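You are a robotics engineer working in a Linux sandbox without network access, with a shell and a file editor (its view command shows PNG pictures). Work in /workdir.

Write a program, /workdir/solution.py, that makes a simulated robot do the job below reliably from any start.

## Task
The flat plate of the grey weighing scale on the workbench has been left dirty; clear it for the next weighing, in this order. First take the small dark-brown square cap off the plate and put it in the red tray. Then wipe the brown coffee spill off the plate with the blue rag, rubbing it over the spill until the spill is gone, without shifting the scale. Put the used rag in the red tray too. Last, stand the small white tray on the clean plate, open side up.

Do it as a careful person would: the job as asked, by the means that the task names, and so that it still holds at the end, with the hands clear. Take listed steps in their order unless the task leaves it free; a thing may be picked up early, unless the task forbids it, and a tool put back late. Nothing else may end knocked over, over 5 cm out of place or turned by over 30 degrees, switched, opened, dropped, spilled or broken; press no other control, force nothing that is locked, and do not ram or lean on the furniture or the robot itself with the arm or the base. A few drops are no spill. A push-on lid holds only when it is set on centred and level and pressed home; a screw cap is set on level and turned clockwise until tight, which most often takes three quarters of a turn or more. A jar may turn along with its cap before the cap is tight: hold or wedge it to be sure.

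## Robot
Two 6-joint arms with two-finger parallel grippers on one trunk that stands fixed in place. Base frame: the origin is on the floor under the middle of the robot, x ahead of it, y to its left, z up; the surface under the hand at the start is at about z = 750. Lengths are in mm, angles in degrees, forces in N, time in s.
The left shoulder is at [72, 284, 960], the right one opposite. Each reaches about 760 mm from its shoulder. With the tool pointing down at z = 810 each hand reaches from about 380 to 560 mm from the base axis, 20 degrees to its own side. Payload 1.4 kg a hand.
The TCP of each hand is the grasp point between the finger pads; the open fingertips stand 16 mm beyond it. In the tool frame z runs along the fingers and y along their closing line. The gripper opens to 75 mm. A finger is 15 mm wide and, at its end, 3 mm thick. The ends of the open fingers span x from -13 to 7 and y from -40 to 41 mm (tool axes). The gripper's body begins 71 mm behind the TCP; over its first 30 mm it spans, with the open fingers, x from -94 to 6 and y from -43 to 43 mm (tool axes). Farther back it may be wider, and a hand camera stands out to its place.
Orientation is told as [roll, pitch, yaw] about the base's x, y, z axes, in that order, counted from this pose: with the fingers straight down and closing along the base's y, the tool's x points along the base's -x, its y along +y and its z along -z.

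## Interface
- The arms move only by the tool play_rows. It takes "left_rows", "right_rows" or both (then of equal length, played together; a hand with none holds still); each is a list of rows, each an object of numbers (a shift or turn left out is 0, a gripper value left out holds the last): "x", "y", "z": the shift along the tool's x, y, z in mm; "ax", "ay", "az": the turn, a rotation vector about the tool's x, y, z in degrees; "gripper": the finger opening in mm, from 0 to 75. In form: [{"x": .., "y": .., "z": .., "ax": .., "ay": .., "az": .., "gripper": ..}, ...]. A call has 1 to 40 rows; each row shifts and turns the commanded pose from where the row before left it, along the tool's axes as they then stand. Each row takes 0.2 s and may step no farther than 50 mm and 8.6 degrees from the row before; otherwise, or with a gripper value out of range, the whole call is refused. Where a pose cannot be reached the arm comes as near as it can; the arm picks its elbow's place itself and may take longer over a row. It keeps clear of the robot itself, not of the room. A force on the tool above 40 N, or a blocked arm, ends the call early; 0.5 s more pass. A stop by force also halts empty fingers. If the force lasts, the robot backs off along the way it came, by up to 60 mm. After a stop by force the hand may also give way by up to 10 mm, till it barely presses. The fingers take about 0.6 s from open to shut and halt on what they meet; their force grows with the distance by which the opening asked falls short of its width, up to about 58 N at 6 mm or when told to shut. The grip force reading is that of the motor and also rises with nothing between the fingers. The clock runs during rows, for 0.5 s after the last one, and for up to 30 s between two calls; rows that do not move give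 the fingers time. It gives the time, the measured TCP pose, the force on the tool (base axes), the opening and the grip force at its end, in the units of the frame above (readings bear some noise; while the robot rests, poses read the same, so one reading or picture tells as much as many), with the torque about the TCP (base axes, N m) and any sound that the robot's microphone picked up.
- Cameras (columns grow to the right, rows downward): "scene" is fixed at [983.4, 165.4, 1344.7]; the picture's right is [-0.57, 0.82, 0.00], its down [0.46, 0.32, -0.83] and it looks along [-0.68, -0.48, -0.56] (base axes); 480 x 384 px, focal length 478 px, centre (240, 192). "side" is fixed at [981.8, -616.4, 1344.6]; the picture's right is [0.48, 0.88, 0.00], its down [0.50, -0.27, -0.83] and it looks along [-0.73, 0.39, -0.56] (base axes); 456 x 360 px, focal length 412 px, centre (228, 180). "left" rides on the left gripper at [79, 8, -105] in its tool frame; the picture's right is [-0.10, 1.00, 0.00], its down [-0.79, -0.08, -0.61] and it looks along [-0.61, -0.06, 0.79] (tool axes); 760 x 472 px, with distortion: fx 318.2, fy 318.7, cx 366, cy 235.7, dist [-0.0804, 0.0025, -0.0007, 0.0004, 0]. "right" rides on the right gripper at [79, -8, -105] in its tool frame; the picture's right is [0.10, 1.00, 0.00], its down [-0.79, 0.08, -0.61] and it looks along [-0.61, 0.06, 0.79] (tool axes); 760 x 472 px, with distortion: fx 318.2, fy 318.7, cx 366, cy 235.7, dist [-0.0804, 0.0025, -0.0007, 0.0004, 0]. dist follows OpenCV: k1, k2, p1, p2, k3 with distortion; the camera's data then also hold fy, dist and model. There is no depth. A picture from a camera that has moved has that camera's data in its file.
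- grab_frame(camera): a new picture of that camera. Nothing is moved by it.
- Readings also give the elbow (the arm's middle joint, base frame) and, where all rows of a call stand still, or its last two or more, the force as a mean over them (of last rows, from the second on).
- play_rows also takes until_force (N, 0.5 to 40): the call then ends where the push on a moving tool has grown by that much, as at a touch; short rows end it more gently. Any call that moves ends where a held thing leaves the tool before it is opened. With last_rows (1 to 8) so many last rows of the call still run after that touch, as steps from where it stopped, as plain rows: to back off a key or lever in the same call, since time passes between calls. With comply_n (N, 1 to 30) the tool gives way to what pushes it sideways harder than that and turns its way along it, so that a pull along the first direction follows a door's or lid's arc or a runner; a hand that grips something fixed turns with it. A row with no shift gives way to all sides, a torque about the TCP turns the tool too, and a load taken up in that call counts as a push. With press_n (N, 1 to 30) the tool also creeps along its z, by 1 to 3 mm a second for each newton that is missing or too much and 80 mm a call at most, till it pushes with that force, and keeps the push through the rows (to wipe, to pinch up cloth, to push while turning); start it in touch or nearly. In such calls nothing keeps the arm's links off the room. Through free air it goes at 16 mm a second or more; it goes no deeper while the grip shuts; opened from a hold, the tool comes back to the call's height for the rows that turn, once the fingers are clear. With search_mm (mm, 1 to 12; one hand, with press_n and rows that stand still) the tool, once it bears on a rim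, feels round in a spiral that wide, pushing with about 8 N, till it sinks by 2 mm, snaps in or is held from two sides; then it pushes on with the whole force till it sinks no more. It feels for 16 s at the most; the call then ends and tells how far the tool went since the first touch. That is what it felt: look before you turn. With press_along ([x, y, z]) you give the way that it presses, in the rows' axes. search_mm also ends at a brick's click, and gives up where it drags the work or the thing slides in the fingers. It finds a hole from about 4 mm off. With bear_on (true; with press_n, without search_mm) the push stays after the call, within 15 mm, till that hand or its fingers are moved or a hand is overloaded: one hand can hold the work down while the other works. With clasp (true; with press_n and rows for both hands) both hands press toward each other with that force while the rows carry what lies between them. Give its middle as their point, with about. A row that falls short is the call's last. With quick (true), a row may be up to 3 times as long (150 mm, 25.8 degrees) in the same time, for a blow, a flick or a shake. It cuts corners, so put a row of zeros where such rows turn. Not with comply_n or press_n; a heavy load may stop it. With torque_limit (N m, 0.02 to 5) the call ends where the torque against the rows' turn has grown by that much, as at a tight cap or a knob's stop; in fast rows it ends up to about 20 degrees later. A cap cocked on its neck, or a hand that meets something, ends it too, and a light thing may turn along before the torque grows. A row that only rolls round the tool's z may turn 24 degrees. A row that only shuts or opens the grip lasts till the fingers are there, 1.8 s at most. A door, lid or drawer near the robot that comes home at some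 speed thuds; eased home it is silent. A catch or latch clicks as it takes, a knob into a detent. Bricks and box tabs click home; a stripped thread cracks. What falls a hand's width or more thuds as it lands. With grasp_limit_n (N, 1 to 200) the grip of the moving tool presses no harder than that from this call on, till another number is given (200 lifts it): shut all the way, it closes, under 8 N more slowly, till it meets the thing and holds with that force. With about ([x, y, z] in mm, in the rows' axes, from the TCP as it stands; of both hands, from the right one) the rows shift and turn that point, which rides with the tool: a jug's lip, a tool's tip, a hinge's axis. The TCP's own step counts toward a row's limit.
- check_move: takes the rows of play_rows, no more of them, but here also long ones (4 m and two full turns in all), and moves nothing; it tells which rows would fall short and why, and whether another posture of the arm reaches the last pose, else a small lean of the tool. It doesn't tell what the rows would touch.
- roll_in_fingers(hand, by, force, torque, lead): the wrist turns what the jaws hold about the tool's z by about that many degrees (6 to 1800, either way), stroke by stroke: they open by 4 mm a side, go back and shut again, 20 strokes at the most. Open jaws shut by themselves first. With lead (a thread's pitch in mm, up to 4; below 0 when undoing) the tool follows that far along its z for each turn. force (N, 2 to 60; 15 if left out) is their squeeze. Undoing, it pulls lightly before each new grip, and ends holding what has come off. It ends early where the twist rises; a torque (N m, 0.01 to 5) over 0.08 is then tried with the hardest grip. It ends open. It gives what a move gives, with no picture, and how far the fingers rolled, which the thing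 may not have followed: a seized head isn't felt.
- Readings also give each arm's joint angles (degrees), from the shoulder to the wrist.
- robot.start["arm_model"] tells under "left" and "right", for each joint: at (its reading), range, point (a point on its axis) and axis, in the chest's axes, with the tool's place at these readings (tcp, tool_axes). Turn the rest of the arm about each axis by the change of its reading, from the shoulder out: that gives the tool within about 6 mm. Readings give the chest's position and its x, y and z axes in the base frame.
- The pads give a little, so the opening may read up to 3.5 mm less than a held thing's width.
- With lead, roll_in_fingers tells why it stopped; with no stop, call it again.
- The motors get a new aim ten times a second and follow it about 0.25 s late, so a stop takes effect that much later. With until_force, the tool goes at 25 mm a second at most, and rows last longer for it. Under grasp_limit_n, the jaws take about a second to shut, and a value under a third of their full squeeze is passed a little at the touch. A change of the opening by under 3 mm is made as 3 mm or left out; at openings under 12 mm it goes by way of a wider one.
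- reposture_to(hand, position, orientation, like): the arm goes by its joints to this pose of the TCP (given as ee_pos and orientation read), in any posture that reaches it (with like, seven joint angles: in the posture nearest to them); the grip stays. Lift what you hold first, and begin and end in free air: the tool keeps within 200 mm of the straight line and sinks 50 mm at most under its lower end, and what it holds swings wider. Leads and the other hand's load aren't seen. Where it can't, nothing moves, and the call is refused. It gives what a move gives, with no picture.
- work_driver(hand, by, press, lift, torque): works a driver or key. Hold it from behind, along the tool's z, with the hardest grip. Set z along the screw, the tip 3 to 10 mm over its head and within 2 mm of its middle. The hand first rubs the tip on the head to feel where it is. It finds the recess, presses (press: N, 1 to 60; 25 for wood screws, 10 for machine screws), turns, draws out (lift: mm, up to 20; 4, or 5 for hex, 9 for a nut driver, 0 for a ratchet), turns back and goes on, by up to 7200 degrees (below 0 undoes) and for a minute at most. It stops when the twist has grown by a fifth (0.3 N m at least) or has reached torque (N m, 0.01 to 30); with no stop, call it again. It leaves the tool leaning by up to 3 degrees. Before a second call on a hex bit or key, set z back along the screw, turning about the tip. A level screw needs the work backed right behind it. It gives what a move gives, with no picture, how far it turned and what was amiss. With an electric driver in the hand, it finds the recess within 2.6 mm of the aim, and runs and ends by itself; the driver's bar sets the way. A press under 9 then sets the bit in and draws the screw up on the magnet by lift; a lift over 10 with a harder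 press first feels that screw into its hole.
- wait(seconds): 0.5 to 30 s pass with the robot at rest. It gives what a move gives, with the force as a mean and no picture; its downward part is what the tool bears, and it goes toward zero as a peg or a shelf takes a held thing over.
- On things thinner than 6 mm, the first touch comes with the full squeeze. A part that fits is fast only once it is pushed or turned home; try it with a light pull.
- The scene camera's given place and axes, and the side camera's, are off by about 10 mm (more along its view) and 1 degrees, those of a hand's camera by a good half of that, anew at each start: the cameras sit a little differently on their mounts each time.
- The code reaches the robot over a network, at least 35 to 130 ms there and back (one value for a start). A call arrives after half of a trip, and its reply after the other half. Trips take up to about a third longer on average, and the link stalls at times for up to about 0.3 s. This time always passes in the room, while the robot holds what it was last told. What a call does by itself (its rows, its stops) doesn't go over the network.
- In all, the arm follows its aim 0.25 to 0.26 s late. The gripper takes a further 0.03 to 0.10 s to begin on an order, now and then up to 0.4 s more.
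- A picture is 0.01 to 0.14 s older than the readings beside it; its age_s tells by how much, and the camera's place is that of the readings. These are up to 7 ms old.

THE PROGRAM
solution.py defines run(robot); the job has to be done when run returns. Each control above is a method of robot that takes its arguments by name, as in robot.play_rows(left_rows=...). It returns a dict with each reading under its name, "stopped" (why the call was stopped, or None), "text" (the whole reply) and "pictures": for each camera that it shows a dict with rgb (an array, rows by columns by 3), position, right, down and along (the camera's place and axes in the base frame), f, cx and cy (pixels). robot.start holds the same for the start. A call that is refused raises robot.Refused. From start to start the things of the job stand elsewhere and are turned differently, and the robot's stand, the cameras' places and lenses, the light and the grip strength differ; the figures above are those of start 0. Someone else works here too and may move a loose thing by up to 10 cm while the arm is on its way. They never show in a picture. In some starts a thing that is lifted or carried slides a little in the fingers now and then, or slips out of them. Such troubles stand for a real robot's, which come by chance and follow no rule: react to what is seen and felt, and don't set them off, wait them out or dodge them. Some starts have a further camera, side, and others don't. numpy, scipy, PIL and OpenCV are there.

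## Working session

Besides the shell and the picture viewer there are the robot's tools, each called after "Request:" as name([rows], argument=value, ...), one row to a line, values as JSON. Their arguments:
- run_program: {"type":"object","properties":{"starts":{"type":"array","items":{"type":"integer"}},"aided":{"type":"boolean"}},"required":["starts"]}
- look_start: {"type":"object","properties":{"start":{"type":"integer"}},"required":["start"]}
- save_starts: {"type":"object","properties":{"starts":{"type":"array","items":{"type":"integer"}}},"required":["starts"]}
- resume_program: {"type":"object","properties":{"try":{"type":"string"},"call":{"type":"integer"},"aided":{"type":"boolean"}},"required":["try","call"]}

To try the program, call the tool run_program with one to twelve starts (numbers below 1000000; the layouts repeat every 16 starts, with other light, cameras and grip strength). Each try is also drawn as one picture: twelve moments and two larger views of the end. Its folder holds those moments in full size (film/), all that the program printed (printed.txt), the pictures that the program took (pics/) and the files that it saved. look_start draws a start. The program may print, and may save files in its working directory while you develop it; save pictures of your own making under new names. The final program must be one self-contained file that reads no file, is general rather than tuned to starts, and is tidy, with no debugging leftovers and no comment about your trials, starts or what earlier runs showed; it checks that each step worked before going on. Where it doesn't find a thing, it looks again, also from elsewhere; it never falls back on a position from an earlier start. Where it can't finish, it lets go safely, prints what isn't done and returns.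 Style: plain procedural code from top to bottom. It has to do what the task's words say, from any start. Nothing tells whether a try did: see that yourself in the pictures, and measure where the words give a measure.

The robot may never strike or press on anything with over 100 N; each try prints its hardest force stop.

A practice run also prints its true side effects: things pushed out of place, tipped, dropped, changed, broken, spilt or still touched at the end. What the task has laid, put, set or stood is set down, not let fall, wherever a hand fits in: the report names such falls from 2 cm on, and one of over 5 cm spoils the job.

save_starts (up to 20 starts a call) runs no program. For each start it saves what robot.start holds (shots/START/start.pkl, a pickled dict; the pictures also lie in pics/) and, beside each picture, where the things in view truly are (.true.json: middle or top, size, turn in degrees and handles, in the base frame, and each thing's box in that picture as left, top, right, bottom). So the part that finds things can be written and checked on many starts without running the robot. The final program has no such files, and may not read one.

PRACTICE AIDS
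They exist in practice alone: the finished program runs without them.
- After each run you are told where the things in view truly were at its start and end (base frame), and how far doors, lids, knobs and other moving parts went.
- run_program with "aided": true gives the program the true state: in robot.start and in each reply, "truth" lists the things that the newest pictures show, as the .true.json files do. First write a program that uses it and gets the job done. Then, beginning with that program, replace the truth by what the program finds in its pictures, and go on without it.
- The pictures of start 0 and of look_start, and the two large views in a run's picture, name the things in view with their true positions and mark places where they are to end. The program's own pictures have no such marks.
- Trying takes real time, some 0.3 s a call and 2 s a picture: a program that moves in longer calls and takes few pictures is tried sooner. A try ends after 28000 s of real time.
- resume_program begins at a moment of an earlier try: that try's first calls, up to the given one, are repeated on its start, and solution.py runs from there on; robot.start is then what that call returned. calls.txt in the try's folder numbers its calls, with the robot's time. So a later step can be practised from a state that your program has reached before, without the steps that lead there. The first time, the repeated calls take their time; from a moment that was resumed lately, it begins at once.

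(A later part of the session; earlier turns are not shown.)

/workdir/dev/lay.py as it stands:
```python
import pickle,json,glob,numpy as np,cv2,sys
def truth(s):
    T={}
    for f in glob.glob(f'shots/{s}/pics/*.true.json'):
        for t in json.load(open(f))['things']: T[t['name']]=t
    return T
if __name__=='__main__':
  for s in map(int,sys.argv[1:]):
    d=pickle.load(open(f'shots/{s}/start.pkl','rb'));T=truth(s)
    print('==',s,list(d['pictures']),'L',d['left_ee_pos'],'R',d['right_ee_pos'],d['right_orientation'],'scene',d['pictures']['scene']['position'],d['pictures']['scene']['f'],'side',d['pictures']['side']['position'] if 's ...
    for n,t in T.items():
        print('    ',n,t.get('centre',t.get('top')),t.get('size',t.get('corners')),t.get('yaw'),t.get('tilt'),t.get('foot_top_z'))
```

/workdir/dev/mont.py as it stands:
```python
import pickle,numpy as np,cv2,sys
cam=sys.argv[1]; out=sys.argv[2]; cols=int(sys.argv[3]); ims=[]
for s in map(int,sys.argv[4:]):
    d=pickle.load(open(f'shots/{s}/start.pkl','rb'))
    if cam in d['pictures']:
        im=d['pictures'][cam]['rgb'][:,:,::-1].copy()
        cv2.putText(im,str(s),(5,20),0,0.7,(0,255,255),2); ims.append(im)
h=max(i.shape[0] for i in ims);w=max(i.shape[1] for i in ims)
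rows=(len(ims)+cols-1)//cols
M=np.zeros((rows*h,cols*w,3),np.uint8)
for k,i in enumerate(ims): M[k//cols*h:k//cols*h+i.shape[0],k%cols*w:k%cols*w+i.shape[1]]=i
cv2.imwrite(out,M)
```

View /workdir/dev/m_scene.png

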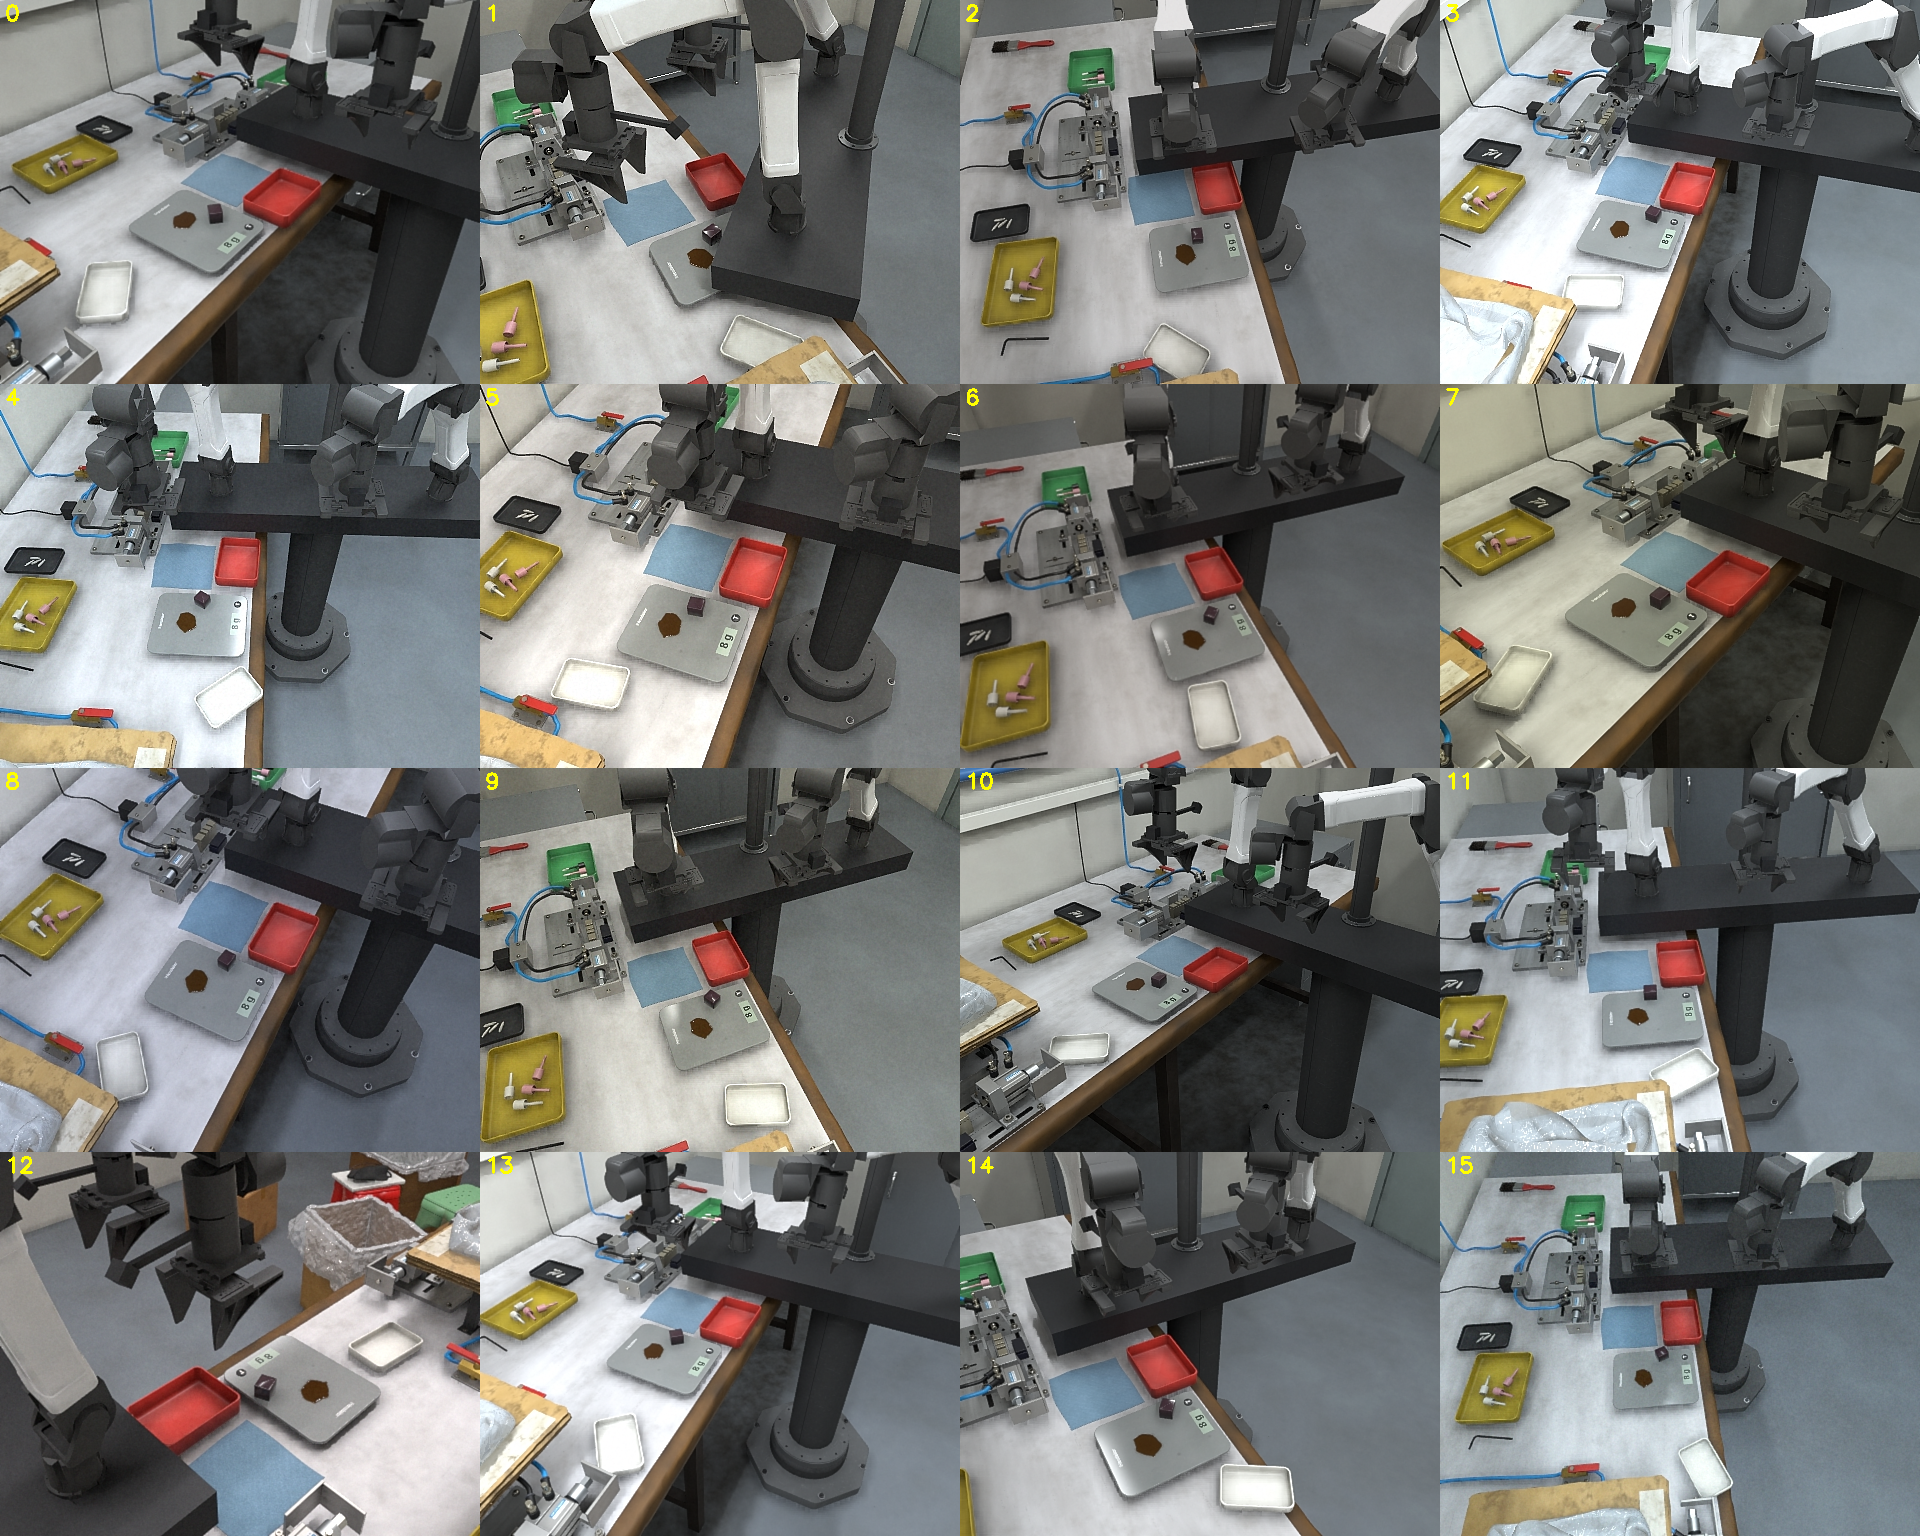

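View /workdir/dev/m_right.png

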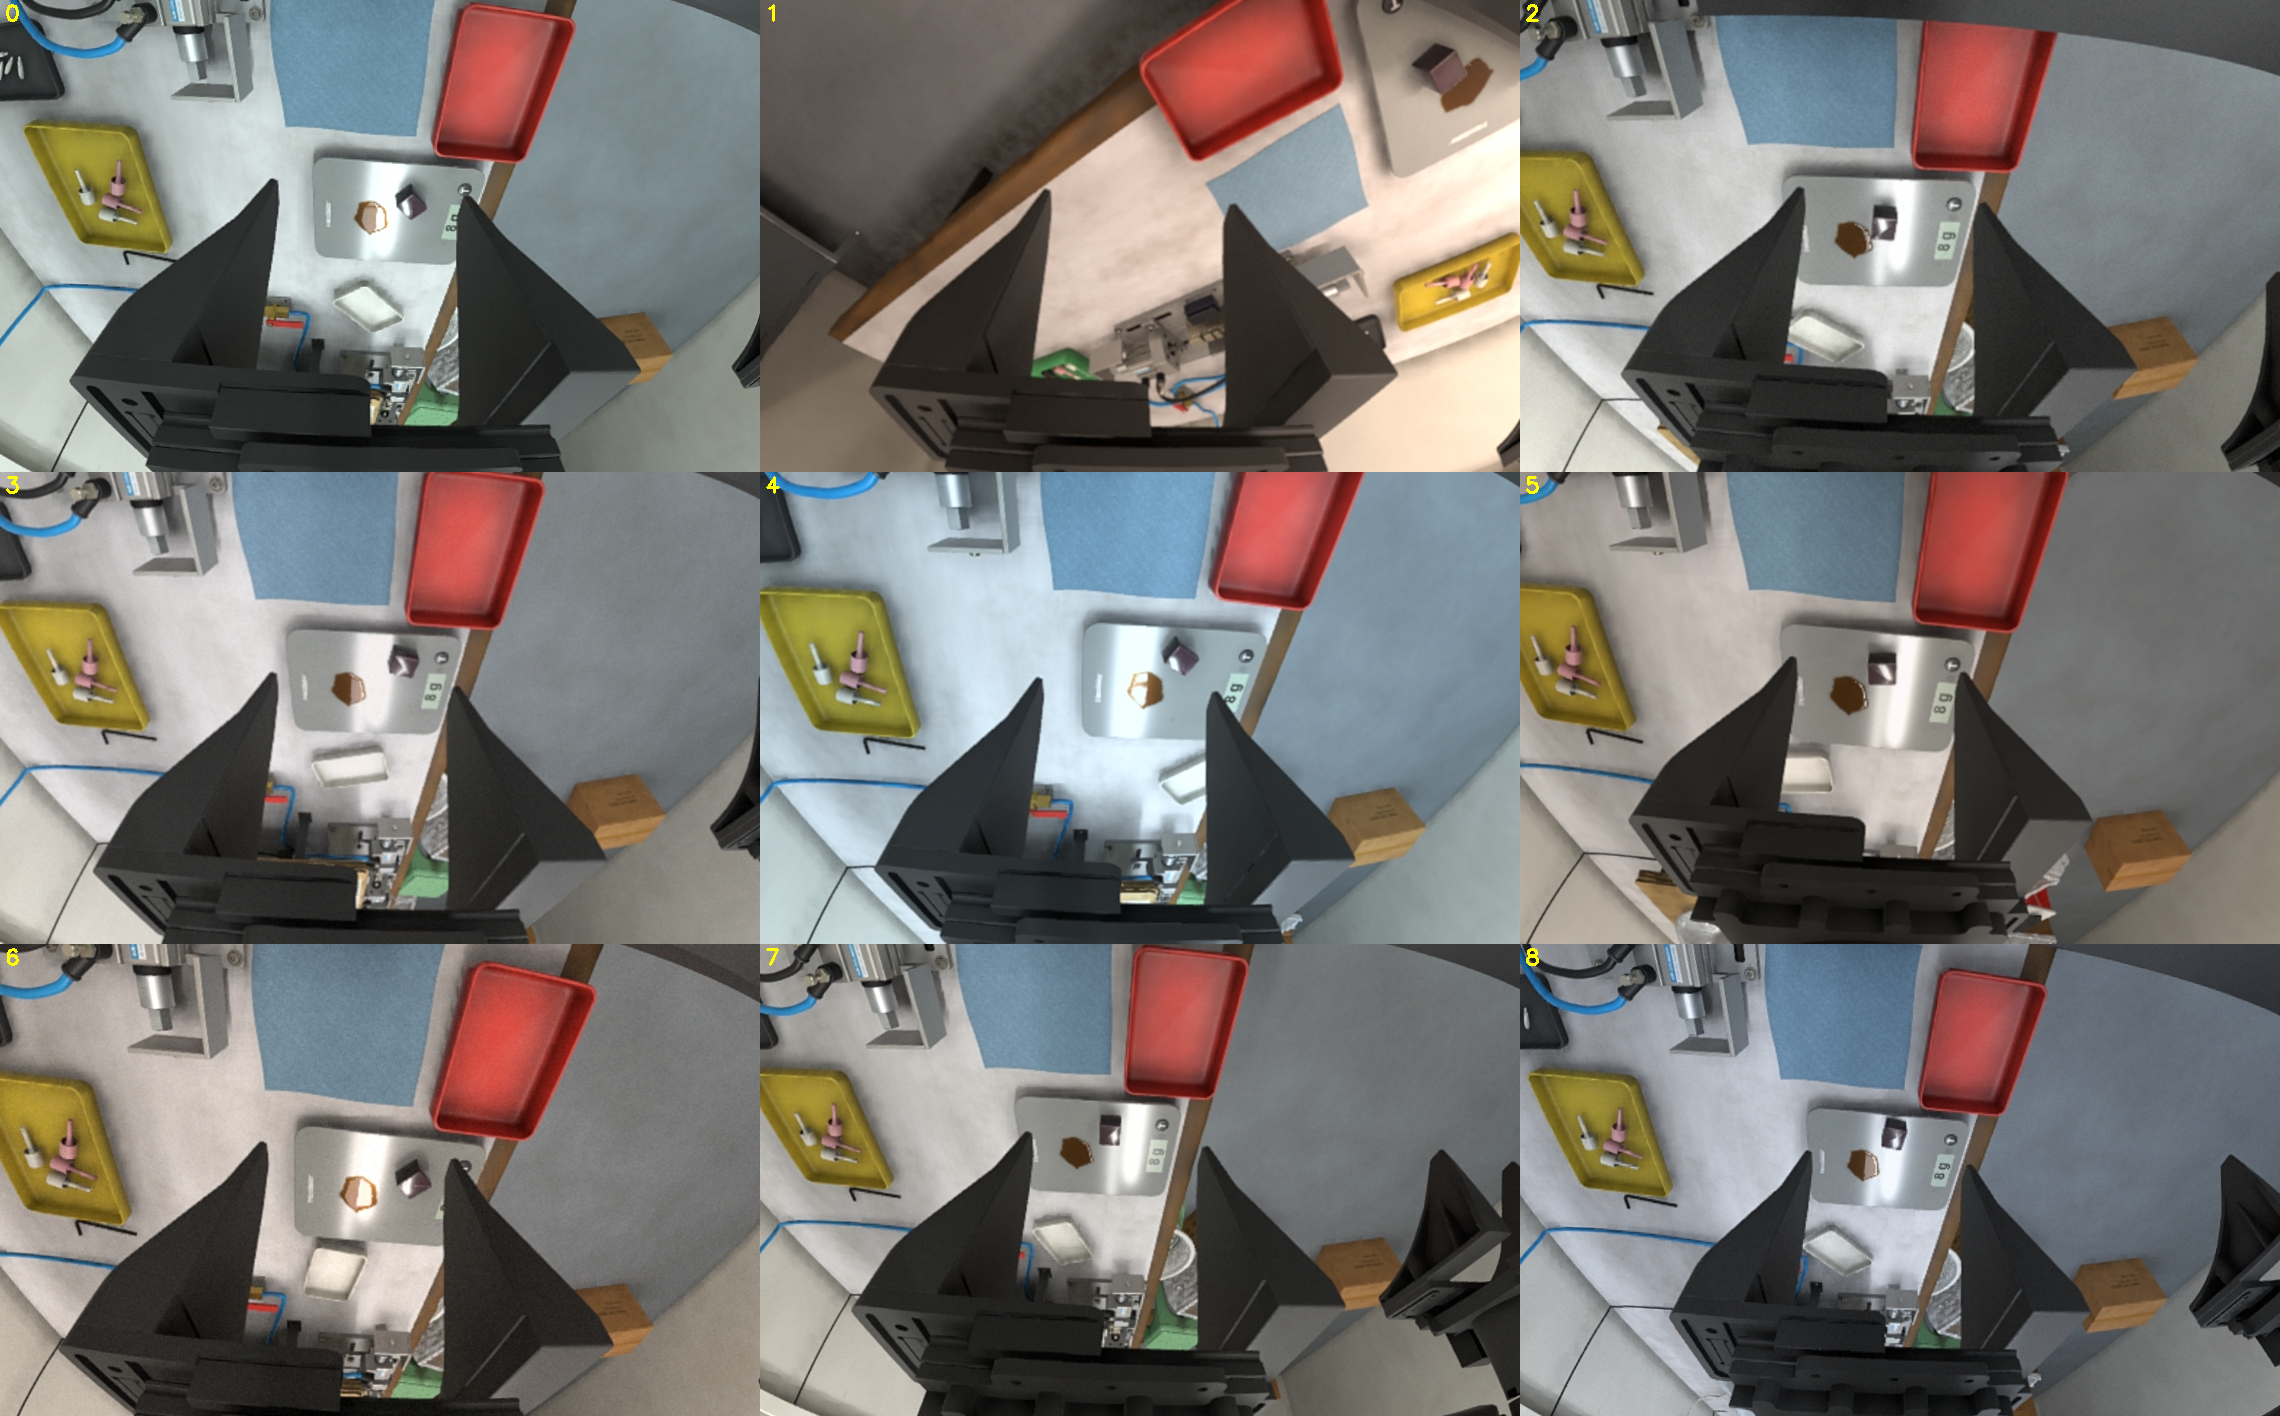

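Request:
save_starts(starts=[16,17,18,19,20,21,22,23,24,25,26,27,28,29,30,31,33,49,65,81])

```text
shots/16: start.pkl, pics/000_scene.true.json, pics/000_right.true.json, pics/000_left.true.json, pics/000_side.true.json
shots/17: start.pkl, pics/000_scene.true.json, pics/000_right.true.json, pics/000_left.true.json, pics/000_side.true.json
shots/18: start.pkl, pics/000_scene.true.json, pics/000_right.true.json, pics/000_left.true.json, pics/000_side.true.json
shots/19: start.pkl, pics/000_scene.true.json, pics/000_right.true.json, pics/000_left.true.json, pics/000_side.true.json
shots/20: start.pkl, pics/000_scene.true.json, pics/000_right.true.json, pics/000_left.true.json, pics/000_side.true.json
shots/21: start.pkl, pics/000_scene.true.json, pics/000_right.true.json, pics/000_left.true.json, pics/000_side.true.json
shots/22: start.pkl, pics/000_scene.true.json, pics/000_right.true.json, pics/000_left.true.json, pics/000_side.true.json
shots/23: start.pkl, pics/000_scene.true.json, pics/000_right.true.json, pics/000_left.true.json, pics/000_side.true.json
shots/24: start.pkl, pics/000_scene.true.json, pics/000_right.true.json, pics/000_left.true.json, pics/000_side.true.json
shots/25: start.pkl, pics/000_scene.true.json, pics/000_right.true.json, pics/000_left.true.json, pics/000_side.true.json
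shots/26: start.pkl, pics/000_scene.true.json, pics/000_right.true.json, pics/000_left.true.json, pics/000_side.true.json
shots/27: start.pkl, pics/000_scene.true.json, pics/000_right.true.json, pics/000_left.true.json, pics/000_side.true.json
shots/28: start.pkl, pics/000_scene.true.json, pics/000_right.true.json, pics/000_left.true.json, pics/000_side.true.json
shots/29: start.pkl, pics/000_scene.true.json, pics/000_right.true.json, pics/000_left.true.json, pics/000_side.true.json
shots/30: start.pkl, pics/000_scene.true.json, pics/000_right.true.json, pics/000_left.true.json, pics/000_side.true.json
shots/31: start.pkl, pics/000_scene.true.json, pics/000_right.true.json, pics/000_left.true.json, pics/000_side.true.json
shots/33: start.pkl, pics/000_scene.true.json, pics/000_right.true.json, pics/000_left.true.json, pics/000_side.true.json
shots/49: start.pkl, pics/000_scene.true.json, pics/000_right.true.json, pics/000_left.true.json, pics/000_side.true.json
shots/65: start.pkl, pics/000_scene.true.json, pics/000_right.true.json, pics/000_left.true.json, pics/000_side.true.json
shots/81: start.pkl, pics/000_scene.true.json, pics/000_right.true.json, pics/000_left.true.json, pics/000_side.true.json
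```

Request:
look_start(start=1)

```text
time_s: 0.0
left_ee_pos: [307.7, 389.2, 975.3]
left_orientation: [-0.4, 0.0, -0.6]
left_contact_force: [0.0, 0.0, 0.0]
left_wrist_torque: [0.0, 0.0, -0.04]
left_finger_gap: 75.0
left_grip_force: 0.0
left_joint angles: [-17.1, 7.2, 0.0, 98.0, 74.9, 89.6, -17.7]
left_elbow: [111.0, 316.0, 1221.8]
right_ee_pos: [272.0, 29.0, 978.3]
right_orientation: [0.1, -0.5, 0.2]
right_contact_force: [-0.6, 0.1, -2.2]
right_wrist_torque: [-0.02, -0.02, -0.02]
right_finger_gap: 75.0
right_grip_force: 0.1
right_joint angles: [52.3, 33.6, 0.0, 61.2, 84.8, 90.4, 52.0]
right_elbow: [162.0, -168.8, 1180.0]
chest position: [-0.0, 0.1, 960.0]
chest axes: [[1.0, 0.0, 0.0], [0.0, 1.0, 0.0], [0.0, 0.0, 1.0]]
pictures: runs/003_start1/pics/000_scene.png, runs/003_start1/pics/000_right.png, runs/003_start1/pics/000_left.png, runs/003_start1/pics/000_side.png
```

```bash
cd /workdir; python3 dev/lay.py $(seq 16 31) 33 49 65 81 | grep -E "==|cap|weighing|reject|scale \[|rag" | cut -c1-200; python3 dev/mont.py left dev/m_left.png 3 1 17 33 49 65 81;  python3 dev/mont.py scene dev/m_scene2.png 3 1 17 33 49 65 81; python3 dev/mont.py side dev/m_side.png 4 $(seq 0 15)
```

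```text
== 16 ['scene', 'right', 'left', 'side'] L [272.1, -4.8, 977.7] R [312.2, -376.6, 1030.5] [0.6, 0.4, 0.4] scene [1006.2 -537.  1364.2] 428.3 side [ 937.8  230.8 1358.8]
     square bottle cap [412.0, -303.0, 781.0] [31.0, 27.0, 26.0] 47.0 0 [768.0, 794.0]
     reject tray [270.0, -235.0, 767.0] [150.0, 110.0, 35.0] -180.0 0 [750.0, 785.0]
     cleaning rag [258.0, -388.0, 751.0] [[181.0, -466.0, 753.0], [338.0, -463.0, 751.0], [337.0, -306.0, 751.0], [180.0, -309.0, 751.0]] None None None
     weighing tray [663.0, -336.0, 760.0] [125.0, 80.0, 20.0] -138.0 0 [750.0, 770.0]
     kitchen scale [450.0, -320.0, 759.0] [170.0, 220.0, 18.0] -180.0 0 [750.0, 768.0]
== 17 ['scene', 'right', 'left', 'side'] L [224.9, 324.7, 1009.1] R [272.0, 5.5, 977.8] [0.4, 0.1, 0.2] scene [ 479.2  785.1 1347.8] 525.7 side [ 745.9   95.2 1347.1]
     square bottle cap [205.0, 300.0, 781.0] [31.0, 27.0, 26.0] 61.0 0 [768.0, 794.0]
     reject tray [247.0, 124.0, 767.0] [150.0, 110.0, 35.0] -48.0 0 [750.0, 785.0]
     cleaning rag [375.0, 245.0, 751.0] [[485.0, 245.0, 753.0], [371.0, 354.0, 751.0], [261.0, 242.0, 751.0], [374.0, 134.0, 751.0]] None None None
     weighing tray [55.0, 501.0, 760.0] [125.0, 80.0, 20.0] -7.0 0 [750.0, 770.0]
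     kitchen scale [191.0, 332.0, 759.0] [170.0, 220.0, 18.0] -45.0 0 [750.0, 768.0]
== 18 ['scene', 'right', 'left', 'side'] L [273.6, 0.6, 977.8] R [300.9, -329.6, 1028.2] [0.3, -0.2, 0.5] scene [1140.1 -193.7 1805.6] 527.5 side [ 764.3  217.4 1485.1]
     square bottle cap [365.0, -314.0, 781.0] [31.0, 27.0, 26.0] -4.0 0 [768.0, 794.0]
     reject tray [220.0, -235.0, 767.0] [150.0, 110.0, 35.0] 180.0 0 [750.0, 785.0]
     cleaning rag [207.0, -388.0, 751.0] [[130.0, -466.0, 753.0], [288.0, -463.0, 751.0], [287.0, -306.0, 751.0], [130.0, -309.0, 751.0]] None None None
     weighing tray [620.0, -405.0, 760.0] [125.0, 80.0, 20.0] 49.0 0 [750.0, 770.0]
     kitchen scale [400.0, -320.0, 759.0] [170.0, 220.0, 18.0] 180.0 0 [750.0, 768.0]
== 19 ['scene', 'right', 'left', 'side'] L [272.4, -37.2, 977.9] R [275.5, -317.3, 975.8] [0.4, 0.1, 0.6] scene [1020.6   38.2 1306. ] 457.8 side [ 767.1 -625.1 1485.2]
     square bottle cap [395.0, -285.0, 781.0] [31.0, 27.0, 26.0] -101.0 0 [768.0, 794.0]
     reject tray [270.0, -235.0, 767.0] [150.0, 110.0, 35.0] -180.0 0 [750.0, 785.0]
     cleaning rag [258.0, -388.0, 751.0] [[181.0, -466.0, 753.0], [338.0, -463.0, 751.0], [337.0, -306.0, 751.0], [180.0, -309.0, 751.0]] None None None
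     weighing tray [629.0, -341.0, 760.0] [125.0, 80.0, 20.0] -75.0 0 [750.0, 770.0]
     kitchen scale [450.0, -320.0, 759.0] [170.0, 220.0, 18.0] -180.0 0 [750.0, 768.0]
== 20 ['scene', 'right', 'left', 'side'] L [269.9, -35.4, 979.4] R [259.1, -297.0, 975.7] [0.3, -0.2, 0.2] scene [ 842.8  -93.8 1574.7] 377.5 side [-182.1 -636.4 1333.8]
     square bottle cap [394.0, -319.0, 781.0] [31.0, 27.0, 26.0] 60.0 0 [768.0, 794.0]
     reject tray [253.0, -241.0, 767.0] [150.0, 110.0, 35.0] 178.0 0 [750.0, 785.0]
     cleaning rag [258.0, -388.0, 751.0] [[181.0, -466.0, 753.0], [338.0, -463.0, 751.0], [337.0, -306.0, 751.0], [180.0, -309.0, 751.0]] None None None
     weighing tray [623.0, -237.0, 760.0] [125.0, 80.0, 20.0] 129.0 0 [750.0, 770.0]
     kitchen scale [450.0, -320.0, 759.0] [170.0, 220.0, 18.0] -180.0 0 [750.0, 768.0]
== 21 ['scene', 'right', 'left', 'side'] L [272.9, -22.1, 978.4] R [296.7, -364.6, 976.1] [0.2, -0.3, 0.4] scene [ 875.6 -398.6 1532.7] 379.6 side [1178.6  215.3 1586.8]
     square bottle cap [402.0, -313.0, 781.0] [31.0, 27.0, 26.0] -84.0 0 [768.0, 794.0]
     reject tray [270.0, -235.0, 767.0] [150.0, 110.0, 35.0] 180.0 0 [750.0, 785.0]
     cleaning rag [257.0, -388.0, 751.0] [[180.0, -466.0, 753.0], [338.0, -463.0, 751.0], [337.0, -306.0, 751.0], [180.0, -309.0, 751.0]] None None None
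     weighing tray [608.0, -435.0, 760.0] [125.0, 80.0, 20.0] 98.0 0 [750.0, 770.0]
     kitchen scale [450.0, -320.0, 759.0] [170.0, 220.0, 18.0] 180.0 0 [750.0, 768.0]
== 22 ['scene', 'right', 'left', 'side'] L [270.3, -29.5, 978.3] R [264.4, -358.6, 1003.8] [0.2, -0.3, 0.4] scene [1009.4 -224.1 1424.7] 398.9 side [ 893.4 -742.9 1820.6]
     square bottle cap [411.0, -293.0, 781.0] [31.0, 27.0, 26.0] 136.0 0 [768.0, 794.0]
     reject tray [270.0, -235.0, 767.0] [150.0, 110.0, 35.0] -180.0 0 [750.0, 785.0]
     cleaning rag [258.0, -388.0, 751.0] [[181.0, -466.0, 753.0], [338.0, -463.0, 751.0], [337.0, -306.0, 751.0], [180.0, -309.0, 751.0]] None None None
     weighing tray [621.0, -370.0, 760.0] [125.0, 80.0, 20.0] -9.0 0 [750.0, 770.0]
     kitchen scale [450.0, -320.0, 759.0] [170.0, 220.0, 18.0] -180.0 0 [750.0, 768.0]
== 23 ['scene', 'right', 'left', 'side'] L [271.6, -21.5, 978.7] R [296.9, -361.2, 975.8] [0.4, 0.4, 0.4] scene [ 926.7 -116.1 1569.2] 397.1 side [ 295.8 -798.6 1519. ]
     square bottle cap [400.0, -303.0, 781.0] [31.0, 27.0, 26.0] 180.0 0 [768.0, 794.0]
     reject tray [270.0, -235.0, 767.0] [150.0, 110.0, 35.0] 180.0 0 [750.0, 785.0]
     cleaning rag [257.0, -388.0, 751.0] [[180.0, -466.0, 753.0], [338.0, -463.0, 751.0], [337.0, -306.0, 751.0], [180.0, -309.0, 751.0]] None None None
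     weighing tray [678.0, -381.0, 760.0] [125.0, 80.0, 20.0] -158.0 0 [750.0, 770.0]
     kitchen scale [450.0, -320.0, 759.0] [170.0, 220.0, 18.0] 180.0 0 [750.0, 768.0]
== 24 ['scene', 'right', 'left', 'side'] L [271.9, -12.1, 977.9] R [254.5, -329.7, 1030.6] [0.4, -0.1, 0.4] scene [1027.6 -226.6 1466. ] 381.9 side [ 171.7 -817.8 1466.1]
     square bottle cap [386.0, -314.0, 781.0] [31.0, 27.0, 26.0] 172.0 0 [768.0, 794.0]
     reject tray [270.0, -235.0, 767.0] [150.0, 110.0, 35.0] -180.0 0 [750.0, 785.0]
     cleaning rag [258.0, -388.0, 751.0] [[181.0, -466.0, 753.0], [338.0, -463.0, 751.0], [337.0, -306.0, 751.0], [180.0, -309.0, 751.0]] None None None
     weighing tray [668.0, -384.0, 760.0] [125.0, 80.0, 20.0] -137.0 0 [750.0, 770.0]
     kitchen scale [450.0, -320.0, 759.0] [170.0, 220.0, 18.0] -180.0 0 [750.0, 768.0]
== 25 ['scene', 'right', 'left', 'side'] L [270.3, -28.3, 978.6] R [242.6, -348.9, 1005.4] [0.3, -0.1, 0.5] scene [ 914.2  249.  1312.2] 487.9 side [ 852.  -747.9 1312.1]
     square bottle cap [395.0, -302.0, 781.0] [31.0, 27.0, 26.0] -150.0 0 [768.0, 794.0]
     reject tray [270.0, -235.0, 767.0] [150.0, 110.0, 35.0] -180.0 0 [750.0, 785.0]
     cleaning rag [258.0, -388.0, 751.0] [[181.0, -466.0, 753.0], [338.0, -463.0, 751.0], [337.0, -306.0, 751.0], [180.0, -309.0, 751.0]] None None None
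     weighing tray [652.0, -303.0, 760.0] [125.0, 80.0, 20.0] -109.0 0 [750.0, 770.0]
     kitchen scale [450.0, -320.0, 759.0] [170.0, 220.0, 18.0] -180.0 0 [750.0, 768.0]
== 26 ['scene', 'right', 'left', 'side'] L [266.8, -44.4, 978.7] R [262.1, -368.9, 1027.5] [-0.2, 0.5, 0.5] scene [1207.4  329.3 1597.3] 527.5 side [1036.5 -340.6 1465.3]
     square bottle cap [414.0, -303.0, 781.0] [31.0, 27.0, 26.0] -172.0 0 [768.0, 794.0]
     reject tray [270.0, -235.0, 767.0] [150.0, 110.0, 35.0] -180.0 0 [750.0, 785.0]
     cleaning rag [258.0, -388.0, 751.0] [[181.0, -466.0, 753.0], [338.0, -463.0, 751.0], [337.0, -306.0, 751.0], [180.0, -309.0, 751.0]] None None None
     weighing tray [692.0, -275.0, 760.0] [125.0, 80.0, 20.0] -46.0 0 [750.0, 770.0]
     kitchen scale [450.0, -320.0, 759.0] [170.0, 220.0, 18.0] -180.0 0 [750.0, 768.0]
== 27 ['scene', 'right', 'left', 'side'] L [268.8, -49.6, 978.7] R [246.9, -302.8, 975.3] [0.5, 0.8, 0.6] scene [1042.7 -426.9 1319.6] 432.8 side [1558.1  419.4 1684.6]
     square bottle cap [388.0, -317.0, 781.0] [31.0, 27.0, 26.0] 87.0 0 [768.0, 794.0]
     reject tray [270.0, -235.0, 767.0] [150.0, 110.0, 35.0] -180.0 0 [750.0, 785.0]
     cleaning rag [258.0, -388.0, 751.0] [[181.0, -466.0, 753.0], [338.0, -463.0, 751.0], [337.0, -306.0, 751.0], [180.0, -309.0, 751.0]] None None None
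     weighing tray [623.0, -266.0, 760.0] [125.0, 80.0, 20.0] -63.0 0 [750.0, 770.0]
     kitchen scale [450.0, -320.0, 759.0] [170.0, 220.0, 18.0] -180.0 0 [750.0, 768.0]
== 28 ['scene', 'right', 'left', 'side'] L [271.8, -6.1, 978.5] R [280.4, -430.7, 1032.3] [0.6, 0.2, -0.3] scene [ 835.   -82.2 1591. ] 417.4 side [ 810.5 -739.2 1876. ]
     square bottle cap [388.0, -297.0, 781.0] [31.0, 27.0, 26.0] 20.0 0 [768.0, 794.0]
     reject tray [270.0, -235.0, 767.0] [150.0, 110.0, 35.0] -180.0 0 [750.0, 785.0]
     cleaning rag [258.0, -388.0, 751.0] [[181.0, -466.0, 753.0], [338.0, -463.0, 751.0], [337.0, -306.0, 751.0], [180.0, -309.0, 751.0]] None None None
     weighing tray [640.0, -360.0, 760.0] [125.0, 80.0, 20.0] -6.0 0 [750.0, 770.0]
     kitchen scale [450.0, -320.0, 759.0] [170.0, 220.0, 18.0] -180.0 0 [750.0, 768.0]
== 29 ['scene', 'right', 'left', 'side'] L [267.4, -42.0, 978.8] R [257.7, -345.2, 975.9] [0.2, -0.2, 0.4] scene [1014.3   11.5 1443.8] 402.2 side [1652.3 -243.6 1913.3]
     square bottle cap [396.0, -320.0, 781.0] [31.0, 27.0, 26.0] 130.0 0 [768.0, 794.0]
     reject tray [270.0, -235.0, 767.0] [150.0, 110.0, 35.0] -180.0 0 [750.0, 785.0]
     cleaning rag [258.0, -388.0, 751.0] [[181.0, -466.0, 753.0], [338.0, -463.0, 751.0], [337.0, -306.0, 751.0], [180.0, -309.0, 751.0]] None None None
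     weighing tray [694.0, -276.0, 760.0] [125.0, 80.0, 20.0] 41.0 0 [750.0, 770.0]
     kitchen scale [450.0, -320.0, 759.0] [170.0, 220.0, 18.0] -180.0 0 [750.0, 768.0]
== 30 ['scene', 'right', 'left', 'side'] L [271.6, -20.8, 978.8] R [292.9, -380.6, 998.9] [-0.2, 0.1, 0.5] scene [ 931.9  100.  1404.6] 416.9 side [ 916.6 -645.1 1841.4]
     square bottle cap [400.0, -283.0, 781.0] [31.0, 27.0, 26.0] -39.0 0 [768.0, 794.0]
     reject tray [270.0, -235.0, 767.0] [150.0, 110.0, 35.0] 180.0 0 [750.0, 785.0]
     cleaning rag [257.0, -388.0, 751.0] [[180.0, -466.0, 753.0], [338.0, -463.0, 751.0], [337.0, -306.0, 751.0], [180.0, -309.0, 751.0]] None None None
     weighing tray [619.0, -220.0, 760.0] [125.0, 80.0, 20.0] 58.0 0 [750.0, 770.0]
     kitchen scale [450.0, -320.0, 759.0] [170.0, 220.0, 18.0] 180.0 0 [750.0, 768.0]
== 31 ['scene', 'right', 'left', 'side'] L [270.3, -3.1, 976.9] R [301.8, -393.1, 976.3] [-0.4, -0.2, 0.6] scene [ 886.6  -92.9 1606.9] 357.4 side [1681.5  104.6 1824. ]
     square bottle cap [387.0, -297.0, 781.0] [31.0, 27.0, 26.0] 114.0 0 [768.0, 794.0]
     reject tray [270.0, -235.0, 767.0] [150.0, 110.0, 35.0] -180.0 0 [750.0, 785.0]
     cleaning rag [258.0, -388.0, 751.0] [[181.0, -466.0, 753.0], [338.0, -463.0, 751.0], [337.0, -306.0, 751.0], [180.0, -309.0, 751.0]] None None None
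     weighing tray [698.0, -220.0, 760.0] [125.0, 80.0, 20.0] -158.0 0 [750.0, 770.0]
     kitchen scale [450.0, -320.0, 759.0] [170.0, 220.0, 18.0] -180.0 0 [750.0, 768.0]
== 33 ['scene', 'right', 'left', 'side'] L [242.3, 349.5, 974.9] R [269.1, 38.3, 978.3] [0.4, 0.1, 0.2] scene [-110.4  803.6 1458.1] 397.7 side [ 553.6  673.3 1411. ]
     square bottle cap [205.0, 300.0, 781.0] [31.0, 27.0, 26.0] 61.0 0 [768.0, 794.0]
     reject tray [247.0, 124.0, 767.0] [150.0, 110.0, 35.0] -48.0 0 [750.0, 785.0]
     cleaning rag [375.0, 245.0, 751.0] [[485.0, 245.0, 753.0], [371.0, 354.0, 751.0], [261.0, 242.0, 751.0], [374.0, 134.0, 751.0]] None None None
     weighing tray [55.0, 501.0, 760.0] [125.0, 80.0, 20.0] -7.0 0 [750.0, 770.0]
     kitchen scale [191.0, 332.0, 759.0] [170.0, 220.0, 18.0] -45.0 0 [750.0, 768.0]
== 49 ['scene', 'right', 'left', 'side'] L [282.7, 403.3, 975.9] R [272.9, 17.1, 978.1] [0.0, -0.5, 0.3] scene [-262.3  967.7 1746.5] 527.5 side [ 867.6    4.3 1745.8]
     square bottle cap [205.0, 300.0, 781.0] [31.0, 27.0, 26.0] 61.0 0 [768.0, 794.0]
     reject tray [247.0, 124.0, 767.0] [150.0, 110.0, 35.0] -48.0 0 [750.0, 785.0]
     cleaning rag [375.0, 245.0, 751.0] [[485.0, 245.0, 753.0], [371.0, 354.0, 751.0], [261.0, 242.0, 751.0], [374.0, 134.0, 751.0]] None None None
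     weighing tray [55.0, 501.0, 760.0] [125.0, 80.0, 20.0] -7.0 0 [750.0, 770.0]
     kitchen scale [191.0, 332.0, 759.0] [170.0, 220.0, 18.0] -45.0 0 [750.0, 768.0]
== 65 ['scene', 'right', 'left', 'side'] L [287.7, 411.8, 1031.9] R [272.0, 9.0, 977.6] [0.4, 0.1, 0.2] scene [ 542.   105.5 1582.3] 527.5 side [  75.   800.5 1509.5]
     square bottle cap [205.0, 300.0, 781.0] [31.0, 27.0, 26.0] 61.0 0 [768.0, 794.0]
     reject tray [247.0, 124.0, 767.0] [150.0, 110.0, 35.0] -48.0 0 [750.0, 785.0]
     cleaning rag [375.0, 245.0, 751.0] [[485.0, 245.0, 753.0], [371.0, 354.0, 751.0], [261.0, 242.0, 751.0], [374.0, 134.0, 751.0]] None None None
     weighing tray [55.0, 501.0, 760.0] [125.0, 80.0, 20.0] -7.0 0 [750.0, 770.0]
     kitchen scale [191.0, 332.0, 759.0] [170.0, 220.0, 18.0] -45.0 0 [750.0, 768.0]
== 81 ['scene', 'right', 'left', 'side'] L [251.1, 301.7, 975.5] R [270.7, 38.5, 978.6] [0.1, -0.6, 0.2] scene [ 746.4  338.3 1363.4] 516.6 side [   2.2  904.2 1364.5]
     square bottle cap [205.0, 300.0, 781.0] [31.0, 27.0, 26.0] 61.0 0 [768.0, 794.0]
     reject tray [247.0, 124.0, 767.0] [150.0, 110.0, 35.0] -48.0 0 [750.0, 785.0]
     cleaning rag [375.0, 245.0, 751.0] [[485.0, 245.0, 753.0], [371.0, 354.0, 751.0], [261.0, 242.0, 751.0], [374.0, 134.0, 751.0]] None None None
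     weighing tray [55.0, 501.0, 760.0] [125.0, 80.0, 20.0] -7.0 0 [750.0, 770.0]
     kitchen scale [191.0, 332.0, 759.0] [170.0, 220.0, 18.0] -45.0 0 [750.0, 768.0]
```

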